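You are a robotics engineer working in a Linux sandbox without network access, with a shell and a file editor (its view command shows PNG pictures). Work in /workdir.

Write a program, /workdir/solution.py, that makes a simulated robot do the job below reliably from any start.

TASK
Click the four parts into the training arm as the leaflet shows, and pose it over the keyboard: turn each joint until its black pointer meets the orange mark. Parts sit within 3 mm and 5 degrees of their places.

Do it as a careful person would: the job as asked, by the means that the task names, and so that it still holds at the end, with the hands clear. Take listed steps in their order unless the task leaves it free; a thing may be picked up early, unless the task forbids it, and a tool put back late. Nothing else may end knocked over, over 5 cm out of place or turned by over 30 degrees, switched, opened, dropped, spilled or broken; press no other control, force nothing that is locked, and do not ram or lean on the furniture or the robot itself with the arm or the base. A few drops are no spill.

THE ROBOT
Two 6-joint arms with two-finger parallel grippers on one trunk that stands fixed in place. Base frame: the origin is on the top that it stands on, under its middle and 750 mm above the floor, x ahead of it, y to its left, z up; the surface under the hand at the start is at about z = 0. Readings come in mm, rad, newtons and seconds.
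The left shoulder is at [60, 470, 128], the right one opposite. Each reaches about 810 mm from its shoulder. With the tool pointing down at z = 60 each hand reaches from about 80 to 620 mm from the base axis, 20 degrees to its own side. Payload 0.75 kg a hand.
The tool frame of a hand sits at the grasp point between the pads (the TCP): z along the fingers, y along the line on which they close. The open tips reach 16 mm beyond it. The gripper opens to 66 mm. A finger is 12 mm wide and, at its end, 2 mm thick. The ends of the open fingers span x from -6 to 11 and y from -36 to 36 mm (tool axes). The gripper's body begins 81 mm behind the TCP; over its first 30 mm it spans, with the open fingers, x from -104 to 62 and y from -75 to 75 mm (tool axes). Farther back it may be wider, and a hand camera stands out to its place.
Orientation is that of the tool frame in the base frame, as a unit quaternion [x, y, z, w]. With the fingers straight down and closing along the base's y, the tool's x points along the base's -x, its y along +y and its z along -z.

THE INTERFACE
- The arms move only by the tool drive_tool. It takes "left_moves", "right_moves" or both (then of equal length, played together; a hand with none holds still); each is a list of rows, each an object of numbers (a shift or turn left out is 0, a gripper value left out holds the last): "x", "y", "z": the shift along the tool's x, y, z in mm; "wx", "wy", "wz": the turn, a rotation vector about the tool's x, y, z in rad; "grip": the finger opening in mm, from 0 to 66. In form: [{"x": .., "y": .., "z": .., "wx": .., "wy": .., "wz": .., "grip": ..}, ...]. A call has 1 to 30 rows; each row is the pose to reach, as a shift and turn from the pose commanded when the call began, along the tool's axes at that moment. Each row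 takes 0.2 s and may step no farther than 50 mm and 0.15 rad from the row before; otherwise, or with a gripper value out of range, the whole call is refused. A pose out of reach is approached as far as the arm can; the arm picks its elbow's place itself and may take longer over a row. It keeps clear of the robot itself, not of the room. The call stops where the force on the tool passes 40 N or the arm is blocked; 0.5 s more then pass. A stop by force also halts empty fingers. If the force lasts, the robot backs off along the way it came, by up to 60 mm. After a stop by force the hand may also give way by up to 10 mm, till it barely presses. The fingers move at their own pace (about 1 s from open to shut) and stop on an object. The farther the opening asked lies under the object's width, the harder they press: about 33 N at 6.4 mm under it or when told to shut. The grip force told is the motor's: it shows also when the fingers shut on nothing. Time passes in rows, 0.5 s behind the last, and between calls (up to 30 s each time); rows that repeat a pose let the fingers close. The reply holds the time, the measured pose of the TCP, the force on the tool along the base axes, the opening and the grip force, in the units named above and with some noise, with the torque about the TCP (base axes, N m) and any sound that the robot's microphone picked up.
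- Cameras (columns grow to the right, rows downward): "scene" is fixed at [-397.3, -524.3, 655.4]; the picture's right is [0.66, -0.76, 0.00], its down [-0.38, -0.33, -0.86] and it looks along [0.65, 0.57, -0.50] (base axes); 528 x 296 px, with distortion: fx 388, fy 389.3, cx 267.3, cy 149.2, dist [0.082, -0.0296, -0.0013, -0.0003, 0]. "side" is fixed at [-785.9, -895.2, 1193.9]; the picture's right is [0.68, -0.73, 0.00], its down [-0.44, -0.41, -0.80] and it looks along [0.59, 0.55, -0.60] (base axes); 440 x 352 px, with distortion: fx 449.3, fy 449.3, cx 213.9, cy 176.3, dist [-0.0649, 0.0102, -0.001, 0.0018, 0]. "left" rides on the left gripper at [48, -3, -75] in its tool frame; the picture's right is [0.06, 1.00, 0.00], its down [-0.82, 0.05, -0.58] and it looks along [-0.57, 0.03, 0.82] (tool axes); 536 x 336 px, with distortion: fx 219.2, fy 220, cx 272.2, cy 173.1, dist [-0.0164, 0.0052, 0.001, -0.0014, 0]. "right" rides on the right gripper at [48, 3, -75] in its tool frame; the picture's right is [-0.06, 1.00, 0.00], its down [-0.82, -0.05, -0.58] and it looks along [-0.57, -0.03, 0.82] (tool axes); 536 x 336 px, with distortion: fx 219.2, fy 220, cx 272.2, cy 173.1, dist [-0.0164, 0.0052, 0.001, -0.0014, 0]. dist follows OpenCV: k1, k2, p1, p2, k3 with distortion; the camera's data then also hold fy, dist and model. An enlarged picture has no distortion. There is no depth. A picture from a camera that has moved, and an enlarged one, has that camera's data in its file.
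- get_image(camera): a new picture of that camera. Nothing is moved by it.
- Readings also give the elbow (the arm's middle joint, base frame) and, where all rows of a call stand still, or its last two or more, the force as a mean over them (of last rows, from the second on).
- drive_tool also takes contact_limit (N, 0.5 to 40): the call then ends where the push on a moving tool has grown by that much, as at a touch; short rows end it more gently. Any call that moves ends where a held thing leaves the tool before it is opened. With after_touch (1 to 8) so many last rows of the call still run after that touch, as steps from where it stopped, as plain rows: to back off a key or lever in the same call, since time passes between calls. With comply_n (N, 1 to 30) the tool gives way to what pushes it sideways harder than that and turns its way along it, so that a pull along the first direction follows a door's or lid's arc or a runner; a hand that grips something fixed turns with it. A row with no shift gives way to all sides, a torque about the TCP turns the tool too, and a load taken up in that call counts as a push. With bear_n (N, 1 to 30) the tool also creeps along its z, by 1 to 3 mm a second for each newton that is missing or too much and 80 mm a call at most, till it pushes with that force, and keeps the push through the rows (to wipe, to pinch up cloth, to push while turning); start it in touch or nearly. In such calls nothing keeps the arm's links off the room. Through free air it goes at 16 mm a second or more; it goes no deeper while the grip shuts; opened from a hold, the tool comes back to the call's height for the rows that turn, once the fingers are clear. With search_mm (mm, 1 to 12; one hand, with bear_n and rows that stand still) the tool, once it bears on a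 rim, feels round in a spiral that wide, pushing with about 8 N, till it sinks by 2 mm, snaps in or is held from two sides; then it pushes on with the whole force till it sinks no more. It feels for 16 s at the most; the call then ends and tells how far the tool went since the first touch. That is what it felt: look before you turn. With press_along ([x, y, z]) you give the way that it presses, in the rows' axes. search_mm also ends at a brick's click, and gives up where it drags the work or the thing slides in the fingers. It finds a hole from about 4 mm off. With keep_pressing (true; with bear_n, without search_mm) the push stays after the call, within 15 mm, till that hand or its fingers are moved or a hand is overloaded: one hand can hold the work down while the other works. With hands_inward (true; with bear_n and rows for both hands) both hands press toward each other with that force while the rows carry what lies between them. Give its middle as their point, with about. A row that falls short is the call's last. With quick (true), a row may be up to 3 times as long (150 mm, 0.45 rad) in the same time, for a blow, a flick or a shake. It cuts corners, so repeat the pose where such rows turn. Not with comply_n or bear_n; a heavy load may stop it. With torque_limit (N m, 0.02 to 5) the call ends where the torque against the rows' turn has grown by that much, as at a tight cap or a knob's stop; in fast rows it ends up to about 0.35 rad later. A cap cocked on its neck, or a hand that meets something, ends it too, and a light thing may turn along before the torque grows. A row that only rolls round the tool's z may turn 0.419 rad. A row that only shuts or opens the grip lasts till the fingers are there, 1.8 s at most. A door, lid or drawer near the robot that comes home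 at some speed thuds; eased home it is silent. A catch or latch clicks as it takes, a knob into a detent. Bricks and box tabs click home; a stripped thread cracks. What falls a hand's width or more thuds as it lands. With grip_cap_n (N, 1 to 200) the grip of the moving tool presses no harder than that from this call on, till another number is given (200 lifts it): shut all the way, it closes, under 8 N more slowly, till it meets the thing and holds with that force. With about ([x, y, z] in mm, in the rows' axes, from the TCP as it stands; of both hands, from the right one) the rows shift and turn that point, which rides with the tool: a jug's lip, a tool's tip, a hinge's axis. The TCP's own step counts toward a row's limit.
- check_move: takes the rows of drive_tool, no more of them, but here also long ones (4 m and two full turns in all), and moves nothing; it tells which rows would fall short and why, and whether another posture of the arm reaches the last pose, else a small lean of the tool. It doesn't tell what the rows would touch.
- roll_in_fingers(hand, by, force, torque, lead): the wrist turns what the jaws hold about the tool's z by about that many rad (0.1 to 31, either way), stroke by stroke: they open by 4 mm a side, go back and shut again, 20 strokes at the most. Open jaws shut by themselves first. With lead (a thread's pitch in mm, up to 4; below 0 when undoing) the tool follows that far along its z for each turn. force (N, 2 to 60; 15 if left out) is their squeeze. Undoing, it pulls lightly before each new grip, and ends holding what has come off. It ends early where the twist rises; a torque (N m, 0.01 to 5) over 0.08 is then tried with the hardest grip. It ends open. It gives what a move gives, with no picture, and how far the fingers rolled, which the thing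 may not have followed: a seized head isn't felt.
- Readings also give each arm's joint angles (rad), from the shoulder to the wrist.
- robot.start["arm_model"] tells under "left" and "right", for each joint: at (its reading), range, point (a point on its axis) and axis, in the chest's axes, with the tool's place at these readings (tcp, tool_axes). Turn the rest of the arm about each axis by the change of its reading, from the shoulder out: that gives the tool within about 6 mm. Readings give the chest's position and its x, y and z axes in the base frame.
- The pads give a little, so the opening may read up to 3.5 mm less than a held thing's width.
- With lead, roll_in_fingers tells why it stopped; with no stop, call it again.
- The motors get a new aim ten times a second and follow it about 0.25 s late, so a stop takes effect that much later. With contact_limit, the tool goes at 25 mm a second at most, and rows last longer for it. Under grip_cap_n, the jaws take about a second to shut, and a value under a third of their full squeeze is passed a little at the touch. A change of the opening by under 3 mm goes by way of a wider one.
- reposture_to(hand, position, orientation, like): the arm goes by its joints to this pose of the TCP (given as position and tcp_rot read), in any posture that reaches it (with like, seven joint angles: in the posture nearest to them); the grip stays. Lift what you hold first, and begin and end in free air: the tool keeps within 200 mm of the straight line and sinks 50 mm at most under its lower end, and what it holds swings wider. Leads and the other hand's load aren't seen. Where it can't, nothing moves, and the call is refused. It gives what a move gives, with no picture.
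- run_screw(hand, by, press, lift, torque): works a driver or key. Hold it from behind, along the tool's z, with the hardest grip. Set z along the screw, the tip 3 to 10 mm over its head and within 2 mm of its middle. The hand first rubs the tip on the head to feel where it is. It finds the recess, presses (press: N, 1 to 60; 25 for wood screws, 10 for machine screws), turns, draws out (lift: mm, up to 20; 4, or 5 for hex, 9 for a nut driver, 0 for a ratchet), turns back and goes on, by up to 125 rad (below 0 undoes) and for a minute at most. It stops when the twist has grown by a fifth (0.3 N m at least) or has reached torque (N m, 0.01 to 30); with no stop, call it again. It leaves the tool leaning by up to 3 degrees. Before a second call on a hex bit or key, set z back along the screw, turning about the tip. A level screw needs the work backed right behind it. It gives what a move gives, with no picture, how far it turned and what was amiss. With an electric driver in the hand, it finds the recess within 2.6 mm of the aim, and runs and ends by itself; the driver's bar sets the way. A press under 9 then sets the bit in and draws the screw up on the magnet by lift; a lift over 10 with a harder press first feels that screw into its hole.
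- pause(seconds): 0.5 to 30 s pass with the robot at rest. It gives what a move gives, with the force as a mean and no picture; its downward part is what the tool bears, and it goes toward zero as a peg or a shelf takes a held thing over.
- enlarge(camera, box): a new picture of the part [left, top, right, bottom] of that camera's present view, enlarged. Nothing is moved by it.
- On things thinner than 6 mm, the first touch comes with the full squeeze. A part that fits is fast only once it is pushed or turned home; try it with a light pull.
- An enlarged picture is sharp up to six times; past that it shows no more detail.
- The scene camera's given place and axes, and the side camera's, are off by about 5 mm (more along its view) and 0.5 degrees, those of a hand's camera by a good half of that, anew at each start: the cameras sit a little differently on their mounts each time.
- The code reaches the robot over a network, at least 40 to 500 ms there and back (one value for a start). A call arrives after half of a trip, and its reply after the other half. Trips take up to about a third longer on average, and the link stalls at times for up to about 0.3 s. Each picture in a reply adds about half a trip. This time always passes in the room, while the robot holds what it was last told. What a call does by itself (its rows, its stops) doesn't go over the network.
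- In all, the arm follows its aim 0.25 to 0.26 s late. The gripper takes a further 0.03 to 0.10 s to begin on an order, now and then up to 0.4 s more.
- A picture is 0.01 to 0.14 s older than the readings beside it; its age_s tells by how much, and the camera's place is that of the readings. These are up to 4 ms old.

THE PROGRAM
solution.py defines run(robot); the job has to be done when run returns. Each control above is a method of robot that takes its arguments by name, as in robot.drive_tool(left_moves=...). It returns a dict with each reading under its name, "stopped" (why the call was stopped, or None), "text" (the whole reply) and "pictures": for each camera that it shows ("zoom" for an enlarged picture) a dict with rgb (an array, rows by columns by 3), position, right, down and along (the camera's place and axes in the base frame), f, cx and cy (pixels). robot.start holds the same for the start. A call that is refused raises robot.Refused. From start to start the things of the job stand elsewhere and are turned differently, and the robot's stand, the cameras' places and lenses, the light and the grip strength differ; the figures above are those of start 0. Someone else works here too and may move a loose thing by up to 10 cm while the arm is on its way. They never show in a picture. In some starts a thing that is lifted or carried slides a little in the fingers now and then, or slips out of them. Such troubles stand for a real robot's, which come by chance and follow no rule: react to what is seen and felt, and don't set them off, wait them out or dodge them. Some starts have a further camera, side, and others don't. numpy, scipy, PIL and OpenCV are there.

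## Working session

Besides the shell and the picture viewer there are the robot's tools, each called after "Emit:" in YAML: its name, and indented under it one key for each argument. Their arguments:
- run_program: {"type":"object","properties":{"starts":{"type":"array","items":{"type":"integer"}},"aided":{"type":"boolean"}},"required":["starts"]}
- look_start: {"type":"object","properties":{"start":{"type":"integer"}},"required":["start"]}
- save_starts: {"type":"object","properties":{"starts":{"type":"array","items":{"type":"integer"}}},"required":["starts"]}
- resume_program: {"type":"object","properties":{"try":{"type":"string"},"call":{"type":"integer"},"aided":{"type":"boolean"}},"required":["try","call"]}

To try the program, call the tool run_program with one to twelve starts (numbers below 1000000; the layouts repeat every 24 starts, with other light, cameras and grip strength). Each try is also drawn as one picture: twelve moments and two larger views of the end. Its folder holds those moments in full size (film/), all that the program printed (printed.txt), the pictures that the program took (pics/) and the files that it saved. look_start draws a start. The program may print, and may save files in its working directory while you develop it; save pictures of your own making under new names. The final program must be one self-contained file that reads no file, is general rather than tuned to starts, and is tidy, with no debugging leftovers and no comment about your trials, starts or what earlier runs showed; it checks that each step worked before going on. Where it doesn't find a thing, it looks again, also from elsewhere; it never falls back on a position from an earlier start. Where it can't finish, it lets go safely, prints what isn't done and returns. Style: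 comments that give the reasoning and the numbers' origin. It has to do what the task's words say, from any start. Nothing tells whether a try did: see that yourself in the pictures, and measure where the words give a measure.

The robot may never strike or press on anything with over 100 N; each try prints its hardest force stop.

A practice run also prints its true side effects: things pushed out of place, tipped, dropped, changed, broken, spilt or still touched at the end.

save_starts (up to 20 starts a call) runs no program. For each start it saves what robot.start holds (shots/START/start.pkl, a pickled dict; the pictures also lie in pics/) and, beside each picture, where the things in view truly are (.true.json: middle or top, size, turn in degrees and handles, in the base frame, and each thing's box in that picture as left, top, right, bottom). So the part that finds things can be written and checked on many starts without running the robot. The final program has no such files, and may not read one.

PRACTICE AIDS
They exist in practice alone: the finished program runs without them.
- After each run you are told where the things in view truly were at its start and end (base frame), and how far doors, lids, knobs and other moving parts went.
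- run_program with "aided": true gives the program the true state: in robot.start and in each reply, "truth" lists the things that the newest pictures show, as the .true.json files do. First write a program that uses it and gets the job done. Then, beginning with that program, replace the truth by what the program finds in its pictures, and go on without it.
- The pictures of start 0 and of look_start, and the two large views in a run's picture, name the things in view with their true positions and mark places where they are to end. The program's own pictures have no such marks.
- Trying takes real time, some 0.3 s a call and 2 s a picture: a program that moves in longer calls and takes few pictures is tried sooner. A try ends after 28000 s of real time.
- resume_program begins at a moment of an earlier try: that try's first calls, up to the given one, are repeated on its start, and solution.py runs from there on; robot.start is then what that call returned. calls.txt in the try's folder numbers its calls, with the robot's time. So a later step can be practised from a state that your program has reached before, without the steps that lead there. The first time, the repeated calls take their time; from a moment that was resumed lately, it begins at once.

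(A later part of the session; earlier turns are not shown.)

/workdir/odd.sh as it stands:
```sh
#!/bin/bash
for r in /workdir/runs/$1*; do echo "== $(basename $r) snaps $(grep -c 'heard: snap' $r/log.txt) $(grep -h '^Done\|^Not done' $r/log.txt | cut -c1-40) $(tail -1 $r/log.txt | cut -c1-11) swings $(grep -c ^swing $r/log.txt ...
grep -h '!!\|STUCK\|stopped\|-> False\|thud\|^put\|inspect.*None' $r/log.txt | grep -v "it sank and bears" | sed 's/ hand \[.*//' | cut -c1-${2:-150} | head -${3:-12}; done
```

Emit:
run_program:
  starts: [2015,2016,2017,2018,2019,2020,2021,2022,2023,2024,2025,2026]
  aided: true

```text
start 2015: the simulator could not run this start; take another

start 2016: the program ran to its end; ended at 4276 s after 1456 calls; force stops 0; side effects: none; picture: runs/056_start2016/film.png
truly, at the start (base frame, mm): battery pack middle [152.0, -51.0, 18.0], turned -7.0 degrees; radio receiver middle [282.0, 144.0, 25.0], turned 177.0 degrees; signal lamp middle [366.0, 90.0, 16.0], turned 40.0 degrees; stylus middle [307.0, 53.0, 63.0], turned 2.0 degrees; training arm shoulder middle [192.0, 210.0, 196.0], turned to 0.0 degrees (shut -30.0, open 75.0); training arm elbow middle [192.0, 274.0, 166.0], turned to 45.0 degrees (shut -75.0, open 45.0); left mouse button middle [322.0, -44.0, 23.0], slid to -0.0 (shut 0.0, open 1.0); scroll wheel middle [325.0, -59.0, 22.0], turned to -0.0 degrees (shut 0.0, open 360.0); right mouse button middle [318.0, -73.0, 23.0], slid to -0.0 (shut 0.0, open 1.0); mouse middle [295.0, -55.0, 18.0], turned -98.0 degrees; training arm wrist middle [192.0, 348.0, 145.0], turned to -45.0 degrees (shut -75.0, open 75.0); arm kit rack middle [207.0, 50.0, 40.0], turned 2.0 degrees; computer power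 button middle [387.0, -197.0, 317.0], slid to -0.0 (shut 0.0, open 1.0); eject button middle [388.0, -222.0, 255.0], slid to -0.0 (shut 0.0, open 1.0); disc tray middle [451.0, -214.0, 262.0], slid to 0.0 (shut 0.0, open 130.0); keypad point key middle [469.0, 21.0, 20.0], slid to -0.0 (shut 0.0, open 4.0)
truly, at the end (base frame, mm): battery pack middle [121.0, 249.0, 32.0], turned -91.0 degrees; radio receiver middle [119.0, 171.0, 39.0], turned 89.0 degrees; signal lamp middle [466.0, 281.0, 147.0], turned 13.0 degrees; stylus middle [401.0, 169.0, 6.0], turned -47.0 degrees; training arm elbow middle [386.0, 261.0, 140.0], turned to -44.5 degrees (shut -75.0, open 45.0); training arm wrist middle [465.0, 281.0, 131.0], turned to -15.2 degrees (shut -75.0, open 75.0); training arm shoulder middle [273.0, 232.0, 148.0], turned to 60.3 degrees (shut -30.0, open 75.0); training arm leaflet middle [265.0, -285.0, 115.0], turned -90.0 degrees; eject button middle [388.0, -222.0, 255.0], slid to -0.0 (shut 0.0, open 1.0); left alt key middle [461.0, 356.0, 20.0], slid to -0.0 (shut 0.0, open 4.0); left system key middle [460.0, 380.0, 20.0], slid to -0.0 (shut 0.0, open 4.0); left control key middle [460.0, 406.0, 20.0], slid to -0.0 (shut 0.0, open 4.0); computer power button middle [387.0, -197.0, 317.0], slid to -0.0 (shut 0.0, open 1.0); letter z key middle [480.0, 369.0, 22.0], slid to -0.0 (shut 0.0, open 4.0); letter x key middle [480.0, 350.0, 22.0], slid to -0.0 (shut 0.0, open 4.0); letter c key middle [480.0, 331.0, 22.0], slid to -0.0 (shut 0.0, open 4.0)
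truly, parts that move: training arm shoulder turns from -30 (shut) to 75 (open) degrees: 0 at the start, -0.2 to 60.3 on the way, 60.3 at the end; training arm elbow turns from -75 (shut) to 45 (open) degrees: 45 at the start, -45.1 to 45 on the way, -44.5 at the end; left mouse button slides from 0 (shut) to 1 (open) mm: -0 at the start, -0 to -0 on the way, -0 at the end; scroll wheel turns from 0 (shut) to 360 (open) degrees: -0 at the start, -0 to -0 on the way, -0 at the end; right mouse button slides from 0 (shut) to 1 (open) mm: -0 at the start, -0 to -0 on the way, -0 at the end; training arm wrist turns from -75 (shut) to 75 (open) degrees: -45 at the start, -45.4 to -15.2 on the way, -15.2 at the end; computer power button slides from 0 (shut) to 1 (open) mm: -0 at the start, -0 to -0 on the way, -0 at the end; eject button slides from 0 (shut) to 1 (open) mm: -0 at the start, -0 to -0 on the way, -0 at the end

start 2017: the program ran to its end; ended at 778 s after 385 calls; force stops 0; side effects: none; picture: runs/056_start2017/film.png
truly, at the start (base frame, mm): battery pack middle [85.0, 19.0, 18.0], turned 80.0 degrees; radio receiver middle [311.0, 175.0, 25.0], turned 167.0 degrees; signal lamp middle [261.0, 154.0, 16.0], turned -104.0 degrees; stylus middle [306.0, 90.0, 63.0], turned 1.0 degrees; training arm shoulder middle [192.0, 264.0, 196.0], turned to 2.5 degrees (shut -30.0, open 75.0); training arm elbow middle [192.0, 326.0, 163.0], turned to 45.0 degrees (shut -75.0, open 45.0); training arm wrist middle [192.0, 398.0, 132.0], turned to -36.9 degrees (shut -75.0, open 75.0); training arm turret middle [192.0, 260.0, 68.0], turned to 90.3 degrees (shut -45.0, open 135.0); twenty-four volt fan middle [425.0, -430.0,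 13.0], turned -71.0 degrees; twenty-four volt fan rotor middle [425.0, -430.0, 11.0], turned to -0.0 degrees (shut 0.0, open 360.0); twelve volt fan middle [398.0, -560.0, 13.0], turned -94.0 degrees; twelve volt fan rotor middle [398.0, -560.0, 11.0], turned to -0.0 degrees (shut 0.0, open 360.0); usb stick middle [330.0, -391.0, 8.0], turned -22.0 degrees; blank disc middle [275.0, -500.0, 10.0], turned -90.0 degrees; disc tray middle [451.0, -164.0, 262.0], slid to 0.0 (shut 0.0, open 130.0); disc holder middle [275.0, -500.0, 10.0], turned -90.0 degrees
truly, at the end (base frame, mm): battery pack middle [120.0, 296.0, 32.0], turned -91.0 degrees; radio receiver middle [120.0, 218.0, 39.0], turned 90.0 degrees; signal lamp middle [465.0, 333.0, 147.0], turned -165.0 degrees; stylus middle [492.0, 340.0, 124.0], turned -75.0 degrees; training arm wrist middle [464.0, 332.0, 131.0], turned to -14.9 degrees (shut -75.0, open 75.0); training arm elbow middle [385.0, 311.0, 140.0], turned to -44.6 degrees (shut -75.0, open 45.0); training arm shoulder middle [273.0, 281.0, 148.0], turned to 60.3 degrees (shut -30.0, open 75.0); left alt key middle [461.0, 406.0, 20.0], slid to -0.0 (shut 0.0, open 4.0); letter x key middle [480.0, 400.0, 22.0], slid to -0.0 (shut 0.0, open 4.0); letter c key middle [480.0, 381.0, 22.0], slid to -0.0 (shut 0.0, open 4.0); letter z key middle [480.0, 419.0, 22.0], slid to -0.0 (shut 0.0, open 4.0); twenty-four volt fan middle [425.0, -430.0, 13.0], turned -71.0 degrees; monitor screen middle [697.0, 301.0, 215.0], turned to 10.4 degrees (shut -5.0, open 22.0); left system key middle [460.0, 430.0, 20.0], slid to -0.0 (shut 0.0, open 4.0); letter d key middle [499.0, 391.0, 23.0], slid to -0.0 (shut 0.0, open 4.0); letter v key middle [481.0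, 362.0, 22.0], slid to -0.0 (shut 0.0, open 4.0)
truly, parts that move: training arm shoulder turns from -30 (shut) to 75 (open) degrees: 2.5 at the start, 2.3 to 60.3 on the way, 60.3 at the end; training arm elbow turns from -75 (shut) to 45 (open) degrees: 45 at the start, -45 to 45 on the way, -44.6 at the end; training arm wrist turns from -75 (shut) to 75 (open) degrees: -36.9 at the start, -39.3 to -14.9 on the way, -14.9 at the end; training arm turret turns from -45 (shut) to 135 (open) degrees: 90.3 at the start, 15.1 to 91.1 on the way, 15.1 at the end; twenty-four volt fan rotor turns from 0 (shut) to 360 (open) degrees: -0 at the start, -0 to -0 on the way, -0 at the end; twelve volt fan rotor turns from 0 (shut) to 360 (open) degrees: -0 at the start, -0 to -0 on the way, -0 at the end; disc tray slides from 0 (shut) to 130 (open) mm: 0 at the start, 0 to 0 on the way, 0 at the end; left mouse button slides from 0 (shut) to 1 (open) mm: -0 at the start, -0 to -0 on the way, -0 at the end

start 2018: the program ran to its end; ended at 847 s after 428 calls; force stops 0; side effects: none; picture: runs/056_start2018/film.png
truly, at the start (base frame, mm): battery pack middle [109.0, -31.0, 18.0], turned 110.0 degrees; radio receiver middle [359.0, 228.0, 25.0], turned -42.0 degrees; signal lamp middle [347.0, 166.0, 16.0], turned 80.0 degrees; stylus middle [330.0, 55.0, 63.0], turned 0.0 degrees; left mouse button middle [322.0, -44.0, 23.0], slid to -0.0 (shut 0.0, open 1.0); scroll wheel middle [325.0, -59.0, 22.0], turned to -0.0 degrees (shut 0.0, open 360.0); right mouse button middle [318.0, -73.0, 23.0], slid to -0.0 (shut 0.0, open 1.0); mouse middle [295.0, -55.0, 18.0], turned -98.0 degrees; training arm wrist middle [192.0, 348.0,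 145.0], turned to -45.0 degrees (shut -75.0, open 75.0); arm kit rack middle [230.0, 55.0, 40.0], turned 0.0 degrees; training arm elbow middle [192.0, 274.0, 166.0], turned to 45.0 degrees (shut -75.0, open 45.0); training arm shoulder middle [192.0, 210.0, 196.0], turned to 0.0 degrees (shut -30.0, open 75.0); disc tray middle [451.0, -214.0, 262.0], slid to 0.0 (shut 0.0, open 130.0); keypad point key middle [469.0, 21.0, 20.0], slid to -0.0 (shut 0.0, open 4.0); keypad enter key middle [479.0, 2.0, 21.0], slid to -0.0 (shut 0.0, open 4.0); keypad zero key middle [468.0, 49.0, 20.0], slid to -0.0 (shut 0.0, open 4.0)
truly, at the end (base frame, mm): battery pack middle [120.0, 246.0, 32.0], turned -91.0 degrees; radio receiver middle [120.0, 168.0, 39.0], turned -90.0 degrees; signal lamp middle [466.0, 283.0, 144.0], turned 15.0 degrees; stylus middle [492.0, 290.0, 120.0], turned -52.0 degrees; training arm shoulder middle [273.0, 232.0, 147.0], turned to 60.9 degrees (shut -30.0, open 75.0); training arm elbow middle [385.0, 262.0, 138.0], turned to -44.5 degrees (shut -75.0, open 45.0); training arm wrist middle [464.0, 283.0, 128.0], turned to -14.8 degrees (shut -75.0, open 75.0); training arm turret middle [192.0, 210.0, 68.0], turned to 15.0 degrees (shut -45.0, open 135.0); training arm leaflet middle [265.0, -285.0, 115.0], turned -90.0 degrees; training arm middle [170.0, 210.0, 13.0], turned -90.0 degrees; space key middle [462.0, 290.0, 20.0], slid to -0.0 (shut 0.0, open 4.0); usb stick middle [372.0, -192.0, 154.0], turned -177.0 degrees; right alt key middle [464.0, 223.0, 20.0], slid to -0.0 (shut 0.0, open 4.0); right system key middle [465.0, 199.0, 20.0], slid to -0.0 (shut 0.0, open 4.0); letter b key middle [481.0, 292.0, 22.0], slid to -0.0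 (shut 0.0, open 4.0); comma key middle [483.0, 235.0, 22.0], slid to -0.0 (shut 0.0, open 4.0)
truly, parts that move: left mouse button slides from 0 (shut) to 1 (open) mm: -0 at the start, -0 to -0 on the way, -0 at the end; scroll wheel turns from 0 (shut) to 360 (open) degrees: -0 at the start, -0 to -0 on the way, -0 at the end; right mouse button slides from 0 (shut) to 1 (open) mm: -0 at the start, -0 to -0 on the way, -0 at the end; training arm wrist turns from -75 (shut) to 75 (open) degrees: -45 at the start, -45.5 to -14.8 on the way, -14.8 at the end; training arm elbow turns from -75 (shut) to 45 (open) degrees: 45 at the start, -44.6 to 45 on the way, -44.5 at the end; training arm shoulder turns from -30 (shut) to 75 (open) degrees: 0 at the start, 0 to 61 on the way, 60.9 at the end; disc tray slides from 0 (shut) to 130 (open) mm: 0 at the start, 0 to 0 on the way, 0 at the end; keypad point key slides from 0 (shut) to 4 (open) mm: -0 at the start, -0 to -0 on the way, -0 at the end

start 2019: the program ran to its end; ended at 875 s after 438 calls; force stops 0; side effects: none; picture: runs/056_start2019/film.png
truly, at the start (base frame, mm): battery pack middle [154.0, -9.0, 25.0], turned 2.0 degrees; radio receiver middle [321.0, 142.0, 25.0], turned 67.0 degrees; signal lamp middle [203.0, -105.0, 16.0], turned -101.0 degrees; stylus middle [336.0, -2.0, 63.0], turned 2.0 degrees; usb stick middle [372.0, -242.0, 154.0], turned -177.0 degrees; training arm shoulder middle [192.0, 160.0, 196.0], turned to 0.0 degrees (shut -30.0, open 75.0); training arm elbow middle [192.0, 224.0, 166.0], turned to 45.0 degrees (shut -75.0, open 45.0); left mouse button middle [322.0, -94.0, 23.0], slid to -0.0 (shut 0.0, open 1.0); scroll wheel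 middle [325.0, -109.0, 22.0], turned to -0.0 degrees (shut 0.0, open 360.0); right mouse button middle [318.0, -123.0, 23.0], slid to -0.0 (shut 0.0, open 1.0); mouse middle [295.0, -105.0, 18.0], turned -98.0 degrees; disc tray middle [451.0, -264.0, 262.0], slid to 0.0 (shut 0.0, open 130.0); right alt key middle [464.0, 173.0, 20.0], slid to -0.0 (shut 0.0, open 4.0); right system key middle [465.0, 149.0, 20.0], slid to -0.0 (shut 0.0, open 4.0); space key middle [462.0, 240.0, 20.0], slid to -0.0 (shut 0.0, open 4.0); comma key middle [483.0, 185.0, 22.0], slid to -0.0 (shut 0.0, open 4.0)
truly, at the end (base frame, mm): battery pack middle [120.0, 196.0, 32.0], turned -91.0 degrees; radio receiver middle [120.0, 118.0, 39.0], turned -90.0 degrees; signal lamp middle [465.0, 235.0, 145.0], turned 15.0 degrees; stylus middle [492.0, 242.0, 121.0], turned 24.0 degrees; training arm leaflet middle [265.0, -335.0, 115.0], turned -90.0 degrees; eject button middle [388.0, -272.0, 255.0], slid to -0.0 (shut 0.0, open 1.0); disc tray middle [451.0, -264.0, 262.0], slid to 0.0 (shut 0.0, open 130.0); training arm shoulder middle [273.0, 182.0, 147.0], turned to 60.8 degrees (shut -30.0, open 75.0); usb stick middle [330.0, -491.0, 8.0], turned -22.0 degrees; training arm elbow middle [385.0, 213.0, 138.0], turned to -44.6 degrees (shut -75.0, open 45.0); blank disc middle [275.0, -600.0, 10.0], turned -90.0 degrees; disc holder middle [275.0, -600.0, 10.0], turned -90.0 degrees; training arm wrist middle [464.0, 234.0, 129.0], turned to -14.9 degrees (shut -75.0, open 75.0); twenty-four volt fan middle [425.0, -530.0, 13.0], turned -71.0 degrees; twenty-four volt fan rotor middle [425.0, -530.0, 11.0], turned to -0.0 degrees (shut 0.0, open 360.0); training arm turret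 middle [192.0, 160.0, 68.0], turned to 15.3 degrees (shut -45.0, open 135.0)
truly, parts that move: training arm shoulder turns from -30 (shut) to 75 (open) degrees: 0 at the start, 0 to 60.8 on the way, 60.8 at the end; training arm elbow turns from -75 (shut) to 45 (open) degrees: 45 at the start, -45.2 to 45 on the way, -44.6 at the end; left mouse button slides from 0 (shut) to 1 (open) mm: -0 at the start, -0 to -0 on the way, -0 at the end; scroll wheel turns from 0 (shut) to 360 (open) degrees: -0 at the start, -0 to -0 on the way, -0 at the end; right mouse button slides from 0 (shut) to 1 (open) mm: -0 at the start, -0 to -0 on the way, -0 at the end; disc tray slides from 0 (shut) to 130 (open) mm: 0 at the start, 0 to 0 on the way, 0 at the end; right alt key slides from 0 (shut) to 4 (open) mm: -0 at the start, -0 to -0 on the way, -0 at the end; right system key slides from 0 (shut) to 4 (open) mm: -0 at the start, -0 to -0 on the way, -0 at the end

start 2020: the program ran to its end; ended at 931 s after 392 calls; force stops 0; side effects: none; picture: runs/056_start2020/film.png
truly, at the start (base frame, mm): battery pack middle [191.0, -65.0, 18.0], turned -166.0 degrees; radio receiver middle [386.0, 176.0, 25.0], turned -140.0 degrees; signal lamp middle [279.0, 171.0, 16.0], turned -91.0 degrees; stylus middle [326.0, 38.0, 63.0], turned -4.0 degrees; training arm shoulder middle [192.0, 210.0, 196.0], turned to 0.0 degrees (shut -30.0, open 75.0); training arm elbow middle [192.0, 274.0, 166.0], turned to 45.0 degrees (shut -75.0, open 45.0); usb stick middle [372.0, -192.0, 154.0], turned -177.0 degrees; training arm wrist middle [192.0, 348.0, 145.0], turned to -45.0 degrees (shut -75.0, open 75.0); eject button middle [388.0, -222.0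, 255.0], slid to -0.0 (shut 0.0, open 1.0); left mouse button middle [322.0, -44.0, 23.0], slid to -0.0 (shut 0.0, open 1.0); scroll wheel middle [325.0, -59.0, 22.0], turned to -0.0 degrees (shut 0.0, open 360.0); right mouse button middle [318.0, -73.0, 23.0], slid to -0.0 (shut 0.0, open 1.0); mouse middle [295.0, -55.0, 18.0], turned -98.0 degrees; arm kit rack middle [226.0, 45.0, 40.0], turned -4.0 degrees; disc tray middle [451.0, -214.0, 262.0], slid to 0.0 (shut 0.0, open 130.0); training arm turret middle [192.0, 210.0, 68.0], turned to 90.0 degrees (shut -45.0, open 135.0)
truly, at the end (base frame, mm): battery pack middle [120.0, 246.0, 32.0], turned -90.0 degrees; radio receiver middle [120.0, 168.0, 39.0], turned -90.0 degrees; signal lamp middle [465.0, 283.0, 147.0], turned -164.0 degrees; stylus middle [492.0, 290.0, 124.0], turned -85.0 degrees; training arm wrist middle [464.0, 283.0, 131.0], turned to -14.9 degrees (shut -75.0, open 75.0); training arm elbow middle [385.0, 261.0, 140.0], turned to -44.5 degrees (shut -75.0, open 45.0); training arm shoulder middle [273.0, 232.0, 148.0], turned to 60.3 degrees (shut -30.0, open 75.0); training arm leaflet middle [265.0, -285.0, 115.0], turned -90.0 degrees; left alt key middle [461.0, 356.0, 20.0], slid to -0.0 (shut 0.0, open 4.0); letter x key middle [480.0, 350.0, 22.0], slid to -0.0 (shut 0.0, open 4.0); letter c key middle [480.0, 331.0, 22.0], slid to -0.0 (shut 0.0, open 4.0); letter z key middle [480.0, 369.0, 22.0], slid to -0.0 (shut 0.0, open 4.0); left system key middle [460.0, 380.0, 20.0], slid to -0.0 (shut 0.0, open 4.0); letter d key middle [499.0, 341.0, 23.0], slid to -0.0 (shut 0.0, open 4.0); letter s key middle [499.0, 360.0, 23.0], slid to -0.0 (shut 0.0, open 4.0); letter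 v key middle [481.0, 312.0, 22.0], slid to -0.0 (shut 0.0, open 4.0)
truly, parts that move: training arm shoulder turns from -30 (shut) to 75 (open) degrees: 0 at the start, 0 to 60.3 on the way, 60.3 at the end; training arm elbow turns from -75 (shut) to 45 (open) degrees: 45 at the start, -44.8 to 45 on the way, -44.5 at the end; training arm wrist turns from -75 (shut) to 75 (open) degrees: -45 at the start, -45.6 to -14.9 on the way, -14.9 at the end; eject button slides from 0 (shut) to 1 (open) mm: -0 at the start, -0 to -0 on the way, -0 at the end; left mouse button slides from 0 (shut) to 1 (open) mm: -0 at the start, -0 to -0 on the way, -0 at the end; scroll wheel turns from 0 (shut) to 360 (open) degrees: -0 at the start, -0 to -0 on the way, -0 at the end; right mouse button slides from 0 (shut) to 1 (open) mm: -0 at the start, -0 to -0 on the way, -0 at the end; disc tray slides from 0 (shut) to 130 (open) mm: 0 at the start, 0 to 0 on the way, 0 at the end

start 2021: the program ran to its end; ended at 941 s after 430 calls; force stops 0; side effects: none; picture: runs/056_start2021/film.png
truly, at the start (base frame, mm): battery pack middle [158.0, 72.0, 25.0], turned -5.0 degrees; radio receiver middle [198.0, -23.0, 25.0], turned 128.0 degrees; signal lamp middle [389.0, -41.0, 16.0], turned 128.0 degrees; stylus middle [340.0, 57.0, 63.0], turned -5.0 degrees; training arm elbow middle [192.0, 274.0, 166.0], turned to 45.0 degrees (shut -75.0, open 45.0); training arm shoulder middle [192.0, 210.0, 196.0], turned to 0.0 degrees (shut -30.0, open 75.0); usb stick middle [372.0, -192.0, 154.0], turned -177.0 degrees; training arm wrist middle [192.0, 348.0, 145.0], turned to -45.0 degrees (shut -75.0, open 75.0); left mouse button middle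 [322.0, -44.0, 23.0], slid to -0.0 (shut 0.0, open 1.0); scroll wheel middle [325.0, -59.0, 22.0], turned to -0.0 degrees (shut 0.0, open 360.0); right mouse button middle [318.0, -73.0, 23.0], slid to -0.0 (shut 0.0, open 1.0); disc tray middle [451.0, -214.0, 262.0], slid to 0.0 (shut 0.0, open 130.0); training arm turret middle [192.0, 210.0, 68.0], turned to 90.0 degrees (shut -45.0, open 135.0); mouse middle [295.0, -55.0, 18.0], turned -98.0 degrees; keypad enter key middle [479.0, 2.0, 21.0], slid to -0.0 (shut 0.0, open 4.0); keypad point key middle [469.0, 21.0, 20.0], slid to -0.0 (shut 0.0, open 4.0)
truly, at the end (base frame, mm): battery pack middle [120.0, 246.0, 32.0], turned -90.0 degrees; radio receiver middle [120.0, 168.0, 39.0], turned -90.0 degrees; signal lamp middle [465.0, 283.0, 146.0], turned -76.0 degrees; stylus middle [492.0, 290.0, 123.0], turned 24.0 degrees; training arm wrist middle [464.0, 283.0, 130.0], turned to -14.9 degrees (shut -75.0, open 75.0); training arm elbow middle [385.0, 261.0, 139.0], turned to -44.6 degrees (shut -75.0, open 45.0); training arm shoulder middle [273.0, 232.0, 147.0], turned to 60.4 degrees (shut -30.0, open 75.0); training arm leaflet middle [265.0, -285.0, 115.0], turned -90.0 degrees; left alt key middle [461.0, 356.0, 20.0], slid to -0.0 (shut 0.0, open 4.0); letter x key middle [480.0, 350.0, 22.0], slid to -0.0 (shut 0.0, open 4.0); letter z key middle [480.0, 369.0, 22.0], slid to -0.0 (shut 0.0, open 4.0); left system key middle [460.0, 380.0, 20.0], slid to -0.0 (shut 0.0, open 4.0); letter c key middle [481.0, 331.0, 22.0], slid to -0.0 (shut 0.0, open 4.0); letter s key middle [499.0, 360.0, 23.0], slid to -0.0 (shut 0.0, open 4.0); letter d key middle [499.0, 340.0, 23.0], slid to -0.0 (shut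 0.0, open 4.0); letter v key middle [481.0, 311.0, 22.0], slid to -0.0 (shut 0.0, open 4.0)
truly, parts that move: training arm elbow turns from -75 (shut) to 45 (open) degrees: 45 at the start, -44.7 to 45 on the way, -44.6 at the end; training arm shoulder turns from -30 (shut) to 75 (open) degrees: 0 at the start, 0 to 60.4 on the way, 60.4 at the end; training arm wrist turns from -75 (shut) to 75 (open) degrees: -45 at the start, -45.4 to -14.9 on the way, -14.9 at the end; left mouse button slides from 0 (shut) to 1 (open) mm: -0 at the start, -0 to -0 on the way, -0 at the end; scroll wheel turns from 0 (shut) to 360 (open) degrees: -0 at the start, -0 to -0 on the way, -0 at the end; right mouse button slides from 0 (shut) to 1 (open) mm: -0 at the start, -0 to -0 on the way, -0 at the end; disc tray slides from 0 (shut) to 130 (open) mm: 0 at the start, 0 to 0 on the way, 0 at the end; training arm turret turns from -45 (shut) to 135 (open) degrees: 90 at the start, 14.9 to 90.5 on the way, 14.9 at the end

start 2022: the program ran to its end; ended at 824 s after 412 calls; force stops 0; side effects: none; picture: runs/056_start2022/film.png
truly, at the start (base frame, mm): battery pack middle [114.0, -48.0, 18.0], turned -50.0 degrees; radio receiver middle [386.0, 35.0, 25.0], turned -119.0 degrees; signal lamp middle [335.0, 118.0, 16.0], turned -100.0 degrees; stylus middle [320.0, 43.0, 63.0], turned -1.0 degrees; usb stick middle [372.0, -192.0, 154.0], turned -177.0 degrees; training arm shoulder middle [192.0, 210.0, 196.0], turned to 0.0 degrees (shut -30.0, open 75.0); training arm elbow middle [192.0, 274.0, 166.0], turned to 45.0 degrees (shut -75.0, open 45.0); disc tray middle [451.0, -214.0, 262.0], slid to 0.0 (shut 0.0, open 130.0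); scroll wheel middle [325.0, -59.0, 22.0], turned to -0.0 degrees (shut 0.0, open 360.0); left mouse button middle [322.0, -44.0, 23.0], slid to -0.0 (shut 0.0, open 1.0); right mouse button middle [318.0, -73.0, 23.0], slid to -0.0 (shut 0.0, open 1.0); mouse middle [295.0, -55.0, 18.0], turned -98.0 degrees; training arm wrist middle [192.0, 348.0, 145.0], turned to -45.0 degrees (shut -75.0, open 75.0); keypad enter key middle [479.0, 2.0, 21.0], slid to -0.0 (shut 0.0, open 4.0); keypad point key middle [469.0, 21.0, 20.0], slid to -0.0 (shut 0.0, open 4.0); keypad three key middle [488.0, 21.0, 22.0], slid to -0.0 (shut 0.0, open 4.0)
truly, at the end (base frame, mm): battery pack middle [120.0, 246.0, 32.0], turned 91.0 degrees; radio receiver middle [120.0, 168.0, 39.0], turned 90.0 degrees; signal lamp middle [465.0, 284.0, 144.0], turned -165.0 degrees; stylus middle [492.0, 291.0, 121.0], turned 24.0 degrees; training arm wrist middle [464.0, 283.0, 128.0], turned to -14.8 degrees (shut -75.0, open 75.0); training arm elbow middle [385.0, 262.0, 138.0], turned to -44.4 degrees (shut -75.0, open 45.0); training arm shoulder middle [273.0, 232.0, 147.0], turned to 60.8 degrees (shut -30.0, open 75.0); training arm leaflet middle [265.0, -285.0, 115.0], turned -90.0 degrees; left alt key middle [461.0, 356.0, 20.0], slid to -0.0 (shut 0.0, open 4.0); letter x key middle [480.0, 350.0, 22.0], slid to -0.0 (shut 0.0, open 4.0); letter c key middle [480.0, 331.0, 22.0], slid to -0.0 (shut 0.0, open 4.0); letter z key middle [480.0, 369.0, 22.0], slid to -0.0 (shut 0.0, open 4.0); left system key middle [460.0, 380.0, 20.0], slid to -0.0 (shut 0.0, open 4.0); letter d key middle [499.0, 341.0, 23.0], slid to -0.0 (shut 0.0, open 4.0); letter s key middle [499.0, 360.0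, 23.0], slid to -0.0 (shut 0.0, open 4.0); letter v key middle [481.0, 312.0, 22.0], slid to -0.0 (shut 0.0, open 4.0)
truly, parts that move: training arm shoulder turns from -30 (shut) to 75 (open) degrees: 0 at the start, 0 to 60.8 on the way, 60.8 at the end; training arm elbow turns from -75 (shut) to 45 (open) degrees: 45 at the start, -45 to 45 on the way, -44.4 at the end; disc tray slides from 0 (shut) to 130 (open) mm: 0 at the start, 0 to 0 on the way, 0 at the end; scroll wheel turns from 0 (shut) to 360 (open) degrees: -0 at the start, -0 to -0 on the way, -0 at the end; left mouse button slides from 0 (shut) to 1 (open) mm: -0 at the start, -0 to -0 on the way, -0 at the end; right mouse button slides from 0 (shut) to 1 (open) mm: -0 at the start, -0 to -0 on the way, -0 at the end; training arm wrist turns from -75 (shut) to 75 (open) degrees: -45 at the start, -45.3 to -14.8 on the way, -14.8 at the end; keypad enter key slides from 0 (shut) to 4 (open) mm: -0 at the start, -0 to -0 on the way, -0 at the end

start 2023: the program ran to its end; ended at 909 s after 428 calls; force stops 0; side effects: none; picture: runs/056_start2023/film.png
truly, at the start (base frame, mm): battery pack middle [92.0, 23.0, 18.0], turned -26.0 degrees; radio receiver middle [348.0, 179.0, 25.0], turned -24.0 degrees; signal lamp middle [385.0, 72.0, 16.0], turned -36.0 degrees; stylus middle [330.0, 105.0, 63.0], turned 0.0 degrees; training arm shoulder middle [192.0, 264.0, 196.0], turned to 2.5 degrees (shut -30.0, open 75.0); training arm elbow middle [192.0, 326.0, 163.0], turned to 45.0 degrees (shut -75.0, open 45.0); twenty-four volt fan middle [425.0, -430.0, 13.0], turned -71.0 degrees; twenty-four volt fan rotor middle [425.0, -430.0, 11.0], turned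 to -0.0 degrees (shut 0.0, open 360.0); twelve volt fan middle [398.0, -560.0, 13.0], turned -94.0 degrees; twelve volt fan rotor middle [398.0, -560.0, 11.0], turned to -0.0 degrees (shut 0.0, open 360.0); usb stick middle [330.0, -391.0, 8.0], turned -22.0 degrees; blank disc middle [275.0, -500.0, 10.0], turned -90.0 degrees; disc holder middle [275.0, -500.0, 10.0], turned -90.0 degrees; training arm wrist middle [192.0, 399.0, 133.0], turned to -38.5 degrees (shut -75.0, open 75.0); twelve volt fan plug middle [517.0, -546.0, 5.0], turned -94.0 degrees; twenty-four volt fan lead middle [533.0, -416.0, 3.0]
truly, at the end (base frame, mm): battery pack middle [120.0, 296.0, 32.0], turned 89.0 degrees; radio receiver middle [120.0, 218.0, 39.0], turned -91.0 degrees; signal lamp middle [465.0, 333.0, 152.0], turned 15.0 degrees; stylus middle [492.0, 340.0, 130.0], turned -48.0 degrees; training arm elbow middle [385.0, 312.0, 143.0], turned to -45.2 degrees (shut -75.0, open 45.0); training arm shoulder middle [272.0, 281.0, 149.0], turned to 59.6 degrees (shut -30.0, open 75.0); twenty-four volt fan middle [425.0, -430.0, 13.0], turned -71.0 degrees; twenty-four volt fan rotor middle [425.0, -430.0, 11.0], turned to -0.0 degrees (shut 0.0, open 360.0); twelve volt fan middle [398.0, -560.0, 13.0], turned -94.0 degrees; twelve volt fan rotor middle [398.0, -560.0, 11.0], turned to -0.0 degrees (shut 0.0, open 360.0); usb stick middle [330.0, -391.0, 8.0], turned -22.0 degrees; training arm wrist middle [464.0, 333.0, 136.0], turned to -14.8 degrees (shut -75.0, open 75.0); blank disc middle [275.0, -500.0, 10.0], turned -90.0 degrees; disc holder middle [275.0, -500.0, 10.0], turned -90.0 degrees; twelve volt fan plug middle [517.0, -546.0, 5.0], turned -94.0 degrees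; twenty-four volt fan lead middle [533.0, -416.0, 3.0]
truly, parts that move: training arm shoulder turns from -30 (shut) to 75 (open) degrees: 2.5 at the start, 2.2 to 62.2 on the way, 59.6 at the end; training arm elbow turns from -75 (shut) to 45 (open) degrees: 45 at the start, -45.2 to 45 on the way, -45.2 at the end; twenty-four volt fan rotor turns from 0 (shut) to 360 (open) degrees: -0 at the start, -0 to -0 on the way, -0 at the end; twelve volt fan rotor turns from 0 (shut) to 360 (open) degrees: -0 at the start, -0 to -0 on the way, -0 at the end; training arm wrist turns from -75 (shut) to 75 (open) degrees: -38.5 at the start, -44.1 to -14.7 on the way, -14.8 at the end; training arm turret turns from -45 (shut) to 135 (open) degrees: 90.2 at the start, 14.9 to 90.2 on the way, 15.2 at the end; left mouse button slides from 0 (shut) to 1 (open) mm: -0 at the start, -0 to -0 on the way, -0 at the end; keypad zero key slides from 0 (shut) to 4 (open) mm: -0 at the start, -0 to -0 on the way, -0 at the end

start 2024: the program ran to its end; ended at 917 s after 436 calls; force stops 0; side effects: none; picture: runs/056_start2024/film.png
truly, at the start (base frame, mm): battery pack middle [119.0, -82.0, 18.0], turned -171.0 degrees; radio receiver middle [378.0, 101.0, 25.0], turned -152.0 degrees; signal lamp middle [283.0, 99.0, 16.0], turned 115.0 degrees; stylus middle [305.0, 28.0, 63.0], turned 2.0 degrees; training arm shoulder middle [192.0, 160.0, 196.0], turned to 0.0 degrees (shut -30.0, open 75.0); training arm elbow middle [192.0, 224.0, 166.0], turned to 45.0 degrees (shut -75.0, open 45.0); left mouse button middle [322.0, -94.0, 23.0], slid to -0.0 (shut 0.0, open 1.0); scroll wheel middle [325.0, -109.0, 22.0], turned to -0.0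 degrees (shut 0.0, open 360.0); training arm wrist middle [192.0, 298.0, 145.0], turned to -45.0 degrees (shut -75.0, open 75.0); right mouse button middle [318.0, -123.0, 23.0], slid to -0.0 (shut 0.0, open 1.0); usb stick middle [372.0, -242.0, 154.0], turned -177.0 degrees; mouse middle [295.0, -105.0, 18.0], turned -98.0 degrees; keypad point key middle [469.0, -29.0, 20.0], slid to -0.0 (shut 0.0, open 4.0); keypad zero key middle [468.0, -1.0, 20.0], slid to -0.0 (shut 0.0, open 4.0); keypad enter key middle [479.0, -48.0, 21.0], slid to -0.0 (shut 0.0, open 4.0); right arrow key middle [467.0, 32.0, 20.0], slid to -0.0 (shut 0.0, open 4.0)
truly, at the end (base frame, mm): battery pack middle [120.0, 196.0, 33.0], turned 90.0 degrees; radio receiver middle [120.0, 118.0, 39.0], turned 89.0 degrees; signal lamp middle [465.0, 234.0, 144.0], turned 14.0 degrees; stylus middle [492.0, 241.0, 121.0], turned 96.0 degrees; training arm elbow middle [385.0, 213.0, 138.0], turned to -44.5 degrees (shut -75.0, open 45.0); training arm shoulder middle [273.0, 182.0, 147.0], turned to 60.8 degrees (shut -30.0, open 75.0); training arm wrist middle [464.0, 234.0, 128.0], turned to -14.9 degrees (shut -75.0, open 75.0); training arm leaflet middle [265.0, -335.0, 115.0], turned -90.0 degrees; eject button middle [388.0, -272.0, 255.0], slid to -0.0 (shut 0.0, open 1.0); training arm turret middle [192.0, 160.0, 68.0], turned to 15.2 degrees (shut -45.0, open 135.0); usb stick middle [372.0, -242.0, 154.0], turned -177.0 degrees; left alt key middle [461.0, 306.0, 20.0], slid to -0.0 (shut 0.0, open 4.0); disc tray middle [451.0, -264.0, 262.0], slid to 0.0 (shut 0.0, open 130.0); left system key middle [460.0, 330.0, 20.0], slid to -0.0 (shut 0.0, open 4.0); space key middle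 [462.0, 240.0, 20.0], slid to -0.0 (shut 0.0, open 4.0); usb stick middle [278.0, -471.0, 8.0], turned -114.0 degrees
truly, parts that move: training arm shoulder turns from -30 (shut) to 75 (open) degrees: 0 at the start, 0 to 60.8 on the way, 60.8 at the end; training arm elbow turns from -75 (shut) to 45 (open) degrees: 45 at the start, -44.9 to 45 on the way, -44.5 at the end; left mouse button slides from 0 (shut) to 1 (open) mm: -0 at the start, -0 to -0 on the way, -0 at the end; scroll wheel turns from 0 (shut) to 360 (open) degrees: -0 at the start, -0 to -0 on the way, -0 at the end; training arm wrist turns from -75 (shut) to 75 (open) degrees: -45 at the start, -45.3 to -14.9 on the way, -14.9 at the end; right mouse button slides from 0 (shut) to 1 (open) mm: -0 at the start, -0 to -0 on the way, -0 at the end; keypad point key slides from 0 (shut) to 4 (open) mm: -0 at the start, -0 to -0 on the way, -0 at the end; keypad zero key slides from 0 (shut) to 4 (open) mm: -0 at the start, -0 to -0 on the way, -0 at the end

start 2025: the program ran to its end; ended at 899 s after 445 calls; force stops 0; side effects: none; picture: runs/056_start2025/film.png
truly, at the start (base frame, mm): battery pack middle [57.0, 116.0, 18.0], turned -76.0 degrees; radio receiver middle [293.0, 245.0, 25.0], turned -126.0 degrees; signal lamp middle [350.0, 245.0, 16.0], turned -1.0 degrees; stylus middle [334.0, 122.0, 63.0], turned -2.0 degrees; twenty-four volt fan middle [425.0, -430.0, 13.0], turned -71.0 degrees; twenty-four volt fan rotor middle [425.0, -430.0, 11.0], turned to -0.0 degrees (shut 0.0, open 360.0); twelve volt fan middle [398.0, -560.0, 13.0], turned -94.0 degrees; twelve volt fan rotor middle [398.0, -560.0, 11.0], turned to -0.0 degrees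 (shut 0.0, open 360.0); usb stick middle [330.0, -391.0, 8.0], turned -22.0 degrees; training arm elbow middle [192.0, 326.0, 163.0], turned to 45.0 degrees (shut -75.0, open 45.0); blank disc middle [275.0, -500.0, 10.0], turned -90.0 degrees; training arm wrist middle [192.0, 399.0, 134.0], turned to -39.2 degrees (shut -75.0, open 75.0); training arm shoulder middle [192.0, 264.0, 196.0], turned to 2.5 degrees (shut -30.0, open 75.0); disc holder middle [275.0, -500.0, 10.0], turned -90.0 degrees; twelve volt fan plug middle [517.0, -546.0, 5.0], turned -94.0 degrees; twenty-four volt fan lead middle [533.0, -416.0, 3.0]
truly, at the end (base frame, mm): battery pack middle [120.0, 296.0, 32.0], turned 89.0 degrees; radio receiver middle [120.0, 218.0, 39.0], turned 89.0 degrees; signal lamp middle [466.0, 333.0, 144.0], turned -166.0 degrees; stylus middle [492.0, 340.0, 120.0], turned -174.0 degrees; training arm wrist middle [464.0, 332.0, 128.0], turned to -14.7 degrees (shut -75.0, open 75.0); training arm elbow middle [385.0, 311.0, 138.0], turned to -44.4 degrees (shut -75.0, open 45.0); twenty-four volt fan middle [425.0, -430.0, 13.0], turned -71.0 degrees; twenty-four volt fan rotor middle [425.0, -430.0, 11.0], turned to -0.0 degrees (shut 0.0, open 360.0); twelve volt fan middle [398.0, -560.0, 13.0], turned -94.0 degrees; twelve volt fan rotor middle [398.0, -560.0, 11.0], turned to -0.0 degrees (shut 0.0, open 360.0); usb stick middle [330.0, -391.0, 8.0], turned -22.0 degrees; blank disc middle [275.0, -500.0, 10.0], turned -90.0 degrees; disc holder middle [275.0, -500.0, 10.0], turned -90.0 degrees; twelve volt fan plug middle [517.0, -546.0, 5.0], turned -94.0 degrees; twenty-four volt fan lead middle [533.0, -416.0, 3.0]; training arm shoulder middle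 [273.0, 281.0, 147.0], turned to 60.8 degrees (shut -30.0, open 75.0)
truly, parts that move: twenty-four volt fan rotor turns from 0 (shut) to 360 (open) degrees: -0 at the start, -0 to -0 on the way, -0 at the end; twelve volt fan rotor turns from 0 (shut) to 360 (open) degrees: -0 at the start, -0 to -0 on the way, -0 at the end; training arm elbow turns from -75 (shut) to 45 (open) degrees: 45 at the start, -45.1 to 45 on the way, -44.4 at the end; training arm wrist turns from -75 (shut) to 75 (open) degrees: -39.2 at the start, -45 to -14.7 on the way, -14.7 at the end; training arm shoulder turns from -30 (shut) to 75 (open) degrees: 2.5 at the start, 2.2 to 60.8 on the way, 60.8 at the end; training arm turret turns from -45 (shut) to 135 (open) degrees: 90.2 at the start, 14.5 to 90.4 on the way, 15 at the end; keypad zero key slides from 0 (shut) to 4 (open) mm: -0 at the start, -0 to -0 on the way, -0 at the end; right arrow key slides from 0 (shut) to 4 (open) mm: -0 at the start, -0 to -0 on the way, -0 at the end

start 2026: the simulator could not run this start; take another
```

```bash
cd /workdir && ./odd.sh 056 150 8 | grep -v "^covered.*False"; echo; grep -n "thud\|^identify\|^plan\|^put\|^drop_in\|^inspect\|^persist\|STUCK\|^get_at\|^pick\|Not done" runs/056_start2016/log.txt | sed 's/ hand \[.*//' | cut -c1-170 | head -70
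```

```text
== 056_start2016 snaps 3 Not done: clicking in the stylus; checki real 3469 s swings 4 surveys 28
   !! c126 short 20 mm 2.3 deg; q0 [-1.38, 0.54, 1.47, -0.11, 0.9, -2.76] goal [-1.38, 0.45, 1.35, -0.09, 1.11, -2.79] now [-1.38, 0.48, 1.37, -0.1, 1
press_in(battery, [0. 0. 0.] y180.0 t0.0) c127-148 t426 STUCK the battery pack doesn't click in
put([334.7 328.6   0. ] y150.0 t0.0) c151-163 t472 -> None
   ** t1034.1 heard: thud
   ** t1035.4 stopped stopped in row 1 (left hand): the held thing left the tool; the commanded pose is now the measured one
== 056_start2017 snaps 4 Done. real 831 s  swings 4 surveys 1
== 056_start2018 snaps 4 Done. real 876 s  swings 4 surveys 1
== 056_start2019 snaps 4 Done. real 907 s  swings 4 surveys 1
== 056_start2020 snaps 4 Done. real 974 s  swings 4 surveys 2
   !! c122 short 22 mm 2.5 deg; q0 [-1.32, 0.49, 1.63, 0.0, 0.51, 0.0] goal [-1.32, 0.39, 1.55, 0.0, 0.69, 0.0] now [-1.32, 0.42, 1.57, 0.0, 0.69, 0.0
pick(signal, 497) c209-213 t554 -> False
identify(signal, [284.1 174.   17.7]) c213-220 t574 -> False [284.2 174.1  -0.3] y92.1 t0.4 | lamp [297.0, 101.0, 16.0][-90.0, 0]
== 056_start2021 snaps 4 Done. real 981 s  swings 4 surveys 1
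put([213.9 352.6   0. ] y120.0 t0.0) c246-256 t634 -> None
== 056_start2022 snaps 4 Done. real 874 s  swings 4 surveys 1
== 056_start2023 snaps 4 Done. real 952 s  swings 5 surveys 1
== 056_start2024 snaps 4 Done. real 937 s  swings 4 surveys 1
put([345.9 340.5   0. ] y0.0 t0.0) c130-138 t361 -> None
   !! c205 short 20 mm 2.3 deg; q0 [-0.81, 0.11, 1.73, -0.19, 1.41, -1.03] goal [-0.59, 0.38, 1.56, -0.16, 1.34, -0.8] now [-0.62, 0.37, 1.59, -0.17, 
== 056_start2025 snaps 4 Done. real 1002 s swings 4 surveys 1
put([249.1 443.6   0. ] y150.0 t0.0) c230-237 t555 -> None

39:identify(stylus, [300.  54.  95.]) c52-60 t181 -> True [300.4  51.6  18.9] y7.6 t0.2 | stylus [307.0, 53.0, 63.0][2.0, 0]
62:identify(signal, [360.  90.  20.]) c60-67 t207 -> True [359.5  88.6  -1.1] y131.6 t0.7 | lamp [366.0, 90.0, 16.0][40.0, 0]
85:identify(radio, [276. 144.  20.]) c67-77 t246 -> True [276.1 143.3  -0.8] y-3.3 t0.2 | receiver [282.0, 144.0, 25.0][177.0, 0]
111:identify(battery, [144. -42.  20.]) c77-84 t274 -> True [144.6 -50.8  -0.4] y172.6 t1.2 | pack [152.0, -51.0, 18.0][-7.0, 0]
112:plan(radio, False) c84-84 t274 -> (364, None)
117:pick(radio, 364) c84-95 t301 -> True
129:inspect(radio) c109-114 t345 -> -0.32
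130:persist(., radio) c84-114 t345 -> None
131:plan(battery, False) c114-114 t345 -> (67, None)
137:pick(battery, 67) c114-127 t370 -> True
165:press_in(battery, [0. 0. 0.] y180.0 t0.0) c127-148 t426 STUCK the battery pack doesn't click in
196:put([334.7 328.6   0. ] y150.0 t0.0) c151-163 t472 -> None
228:identify(battery, [334.5 329.   17.4]) c175-185 t547 -> True [332.9 328.9  -0.2] y150.1 t0.1 | pack [338.0, 331.0, 18.0][-30.0, 0]
229:plan(battery, False) c185-185 t547 -> (78, None)
234:pick(battery, 78) c185-197 t580 -> True
268:inspect(battery) c212-217 t634 -> 0.22
269:persist(., battery) c114-217 t634 -> None
271:persist(., signal) c217-217 t634 -> None
292:plan(signal, False) c301-301 t831 -> (936, None)
297:pick(signal, 936) c301-317 t864 -> True
310:drop_in(signal, [0. 0. 0.] y90.0 t0.0) c317-349 t917 -> None
315:inspect(signal) c349-354 t931 -> -0.34
323:inspect(signal) c367-371 t974 -> -0.25
324:persist(., signal) c301-371 t974 -> None
328:plan(stylus, False) c376-376 t986 -> (936, None)
333:pick(stylus, 936) c376-394 t1028 -> True
334:   ** t1034.1 heard: thud
336:drop_in(stylus, [0. 0. 0.] y90.0 t0.0) c394-396 t1035 STUCK the left arm was stopped: stopped in row 1 (left hand): the held thing left the tool; the commanded pose i
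349:identify(stylus, [390.6 139.5 119. ]) c408-412 t1080 -> False [392.2 138.1 134.8] y-109.6 t1.7 | stylus [401.0, 169.0, 6.0][-47.0, 86]
360:identify(stylus, [399. 195.  20.]) c429-436 t1162 STUCK the camera can't get a view
373:identify(stylus, [390.6 139.5 119. ]) c447-452 t1203 -> False [392.2 138.1 134.8] y-109.6 t1.7 | stylus [401.0, 169.0, 6.0][-47.0, 86]
384:identify(stylus, [396. 195.  20.]) c469-474 t1279 STUCK the camera can't get a view
397:identify(stylus, [390.6 139.5 119. ]) c485-490 t1322 -> False [392.2 138.1 134.8] y-109.6 t1.7 | stylus [401.0, 169.0, 6.0][-47.0, 86]
408:identify(stylus, [399. 195.  20.]) c507-514 t1401 STUCK the camera can't get a view
421:identify(stylus, [390.6 139.5 119. ]) c525-530 t1441 -> False [392.2 138.1 134.8] y-109.6 t1.7 | stylus [401.0, 169.0, 6.0][-47.0, 86]
432:identify(stylus, [399. 195.  20.]) c547-552 t1517 STUCK the camera can't get a view
445:identify(stylus, [390.6 139.5 119. ]) c563-568 t1557 -> False [392.2 138.1 134.8] y-109.6 t1.7 | stylus [401.0, 169.0, 6.0][-47.0, 86]
456:identify(stylus, [399. 195.  20.]) c585-592 t1634 STUCK the camera can't get a view
469:identify(stylus, [390.6 139.5 119. ]) c603-608 t1676 -> False [392.2 138.1 134.8] y-109.6 t1.7 | stylus [401.0, 169.0, 6.0][-47.0, 86]
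480:identify(stylus, [399. 195.  20.]) c625-630 t1751 STUCK the camera can't get a view
493:identify(stylus, [390.6 139.5 119. ]) c641-646 t1793 -> False [392.2 138.1 134.8] y-109.6 t1.7 | stylus [401.0, 169.0, 6.0][-47.0, 86]
504:identify(stylus, [399. 195.  20.]) c663-670 t1871 STUCK the camera can't get a view
517:identify(stylus, [390.6 139.5 119. ]) c681-686 t1911 -> False [392.2 138.1 134.8] y-109.6 t1.7 | stylus [401.0, 169.0, 6.0][-47.0, 86]
528:identify(stylus, [396. 192.  20.]) c703-708 t1984 STUCK the camera can't get a view
541:identify(stylus, [390.6 139.5 119. ]) c719-723 t2027 -> False [392.2 138.1 134.8] y-109.6 t1.7 | stylus [401.0, 169.0, 6.0][-47.0, 86]
552:identify(stylus, [399. 195.  20.]) c740-747 t2106 STUCK the camera can't get a view
565:identify(stylus, [390.6 139.5 119. ]) c758-762 t2150 -> False [392.2 138.1 134.8] y-109.6 t1.7 | stylus [401.0, 169.0, 6.0][-47.0, 86]
576:identify(stylus, [399. 192.  20.]) c779-784 t2227 STUCK the camera can't get a view
589:identify(stylus, [390.6 139.5 119. ]) c795-800 t2269 -> False [392.2 138.1 134.8] y-109.6 t1.7 | stylus [401.0, 169.0, 6.0][-47.0, 86]
600:identify(stylus, [396. 195.  20.]) c817-824 t2346 STUCK the camera can't get a view
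613:identify(stylus, [390.6 139.5 119. ]) c835-840 t2386 -> False [392.2 138.1 134.8] y-109.6 t1.7 | stylus [401.0, 169.0, 6.0][-47.0, 86]
624:identify(stylus, [399. 195.  20.]) c857-862 t2458 STUCK the camera can't get a view
637:identify(stylus, [390.6 139.5 119. ]) c873-877 t2502 -> False [392.2 138.1 134.8] y-109.6 t1.7 | stylus [401.0, 169.0, 6.0][-47.0, 86]
648:identify(stylus, [399. 195.  20.]) c894-900 t2574 STUCK the camera can't get a view
655:persist(., stylus) c376-911 t2603 STUCK the camera can't get a view
663:identify(stylus, [390.6 139.5 119. ]) c912-917 t2617 -> False [392.2 138.1 134.8] y-109.6 t1.7 | stylus [401.0, 169.0, 6.0][-47.0, 86]
674:identify(stylus, [396. 192.  20.]) c934-940 t2694 STUCK the camera can't get a view
687:identify(stylus, [390.6 139.5 119. ]) c951-956 t2736 -> False [392.2 138.1 134.8] y-109.6 t1.7 | stylus [401.0, 169.0, 6.0][-47.0, 86]
698:identify(stylus, [399. 195.  20.]) c973-980 t2813 STUCK the camera can't get a view
711:identify(stylus, [390.6 139.5 119. ]) c991-996 t2855 -> False [392.2 138.1 134.8] y-109.6 t1.7 | stylus [401.0, 169.0, 6.0][-47.0, 86]
722:identify(stylus, [396. 192.  20.]) c1013-1018 t2931 STUCK the camera can't get a view
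735:identify(stylus, [390.6 139.5 119. ]) c1029-1034 t2972 -> False [392.2 138.1 134.8] y-109.6 t1.7 | stylus [401.0, 169.0, 6.0][-47.0, 86]
746:identify(stylus, [399. 195.  20.]) c1051-1058 t3052 STUCK the camera can't get a view
759:identify(stylus, [390.6 139.5 119. ]) c1069-1074 t3093 -> False [392.2 138.1 134.8] y-109.6 t1.7 | stylus [401.0, 169.0, 6.0][-47.0, 86]
770:identify(stylus, [399. 195.  20.]) c1091-1096 t3169 STUCK the camera can't get a view
783:identify(stylus, [390.6 139.5 119. ]) c1107-1112 t3212 -> False [392.2 138.1 134.8] y-109.6 t1.7 | stylus [401.0, 169.0, 6.0][-47.0, 86]
794:identify(stylus, [399. 195.  20.]) c1129-1135 t3290 STUCK the camera can't get a view
807:identify(stylus, [390.6 139.5 119. ]) c1146-1151 t3331 -> False [392.2 138.1 134.8] y-109.6 t1.7 | stylus [401.0, 169.0, 6.0][-47.0, 86]
818:identify(stylus, [396. 192.  20.]) c1168-1173 t3408 STUCK the camera can't get a view
831:identify(stylus, [390.6 139.5 119. ]) c1184-1189 t3450 -> False [392.2 138.1 134.8] y-109.6 t1.7 | stylus [401.0, 169.0, 6.0][-47.0, 86]
```

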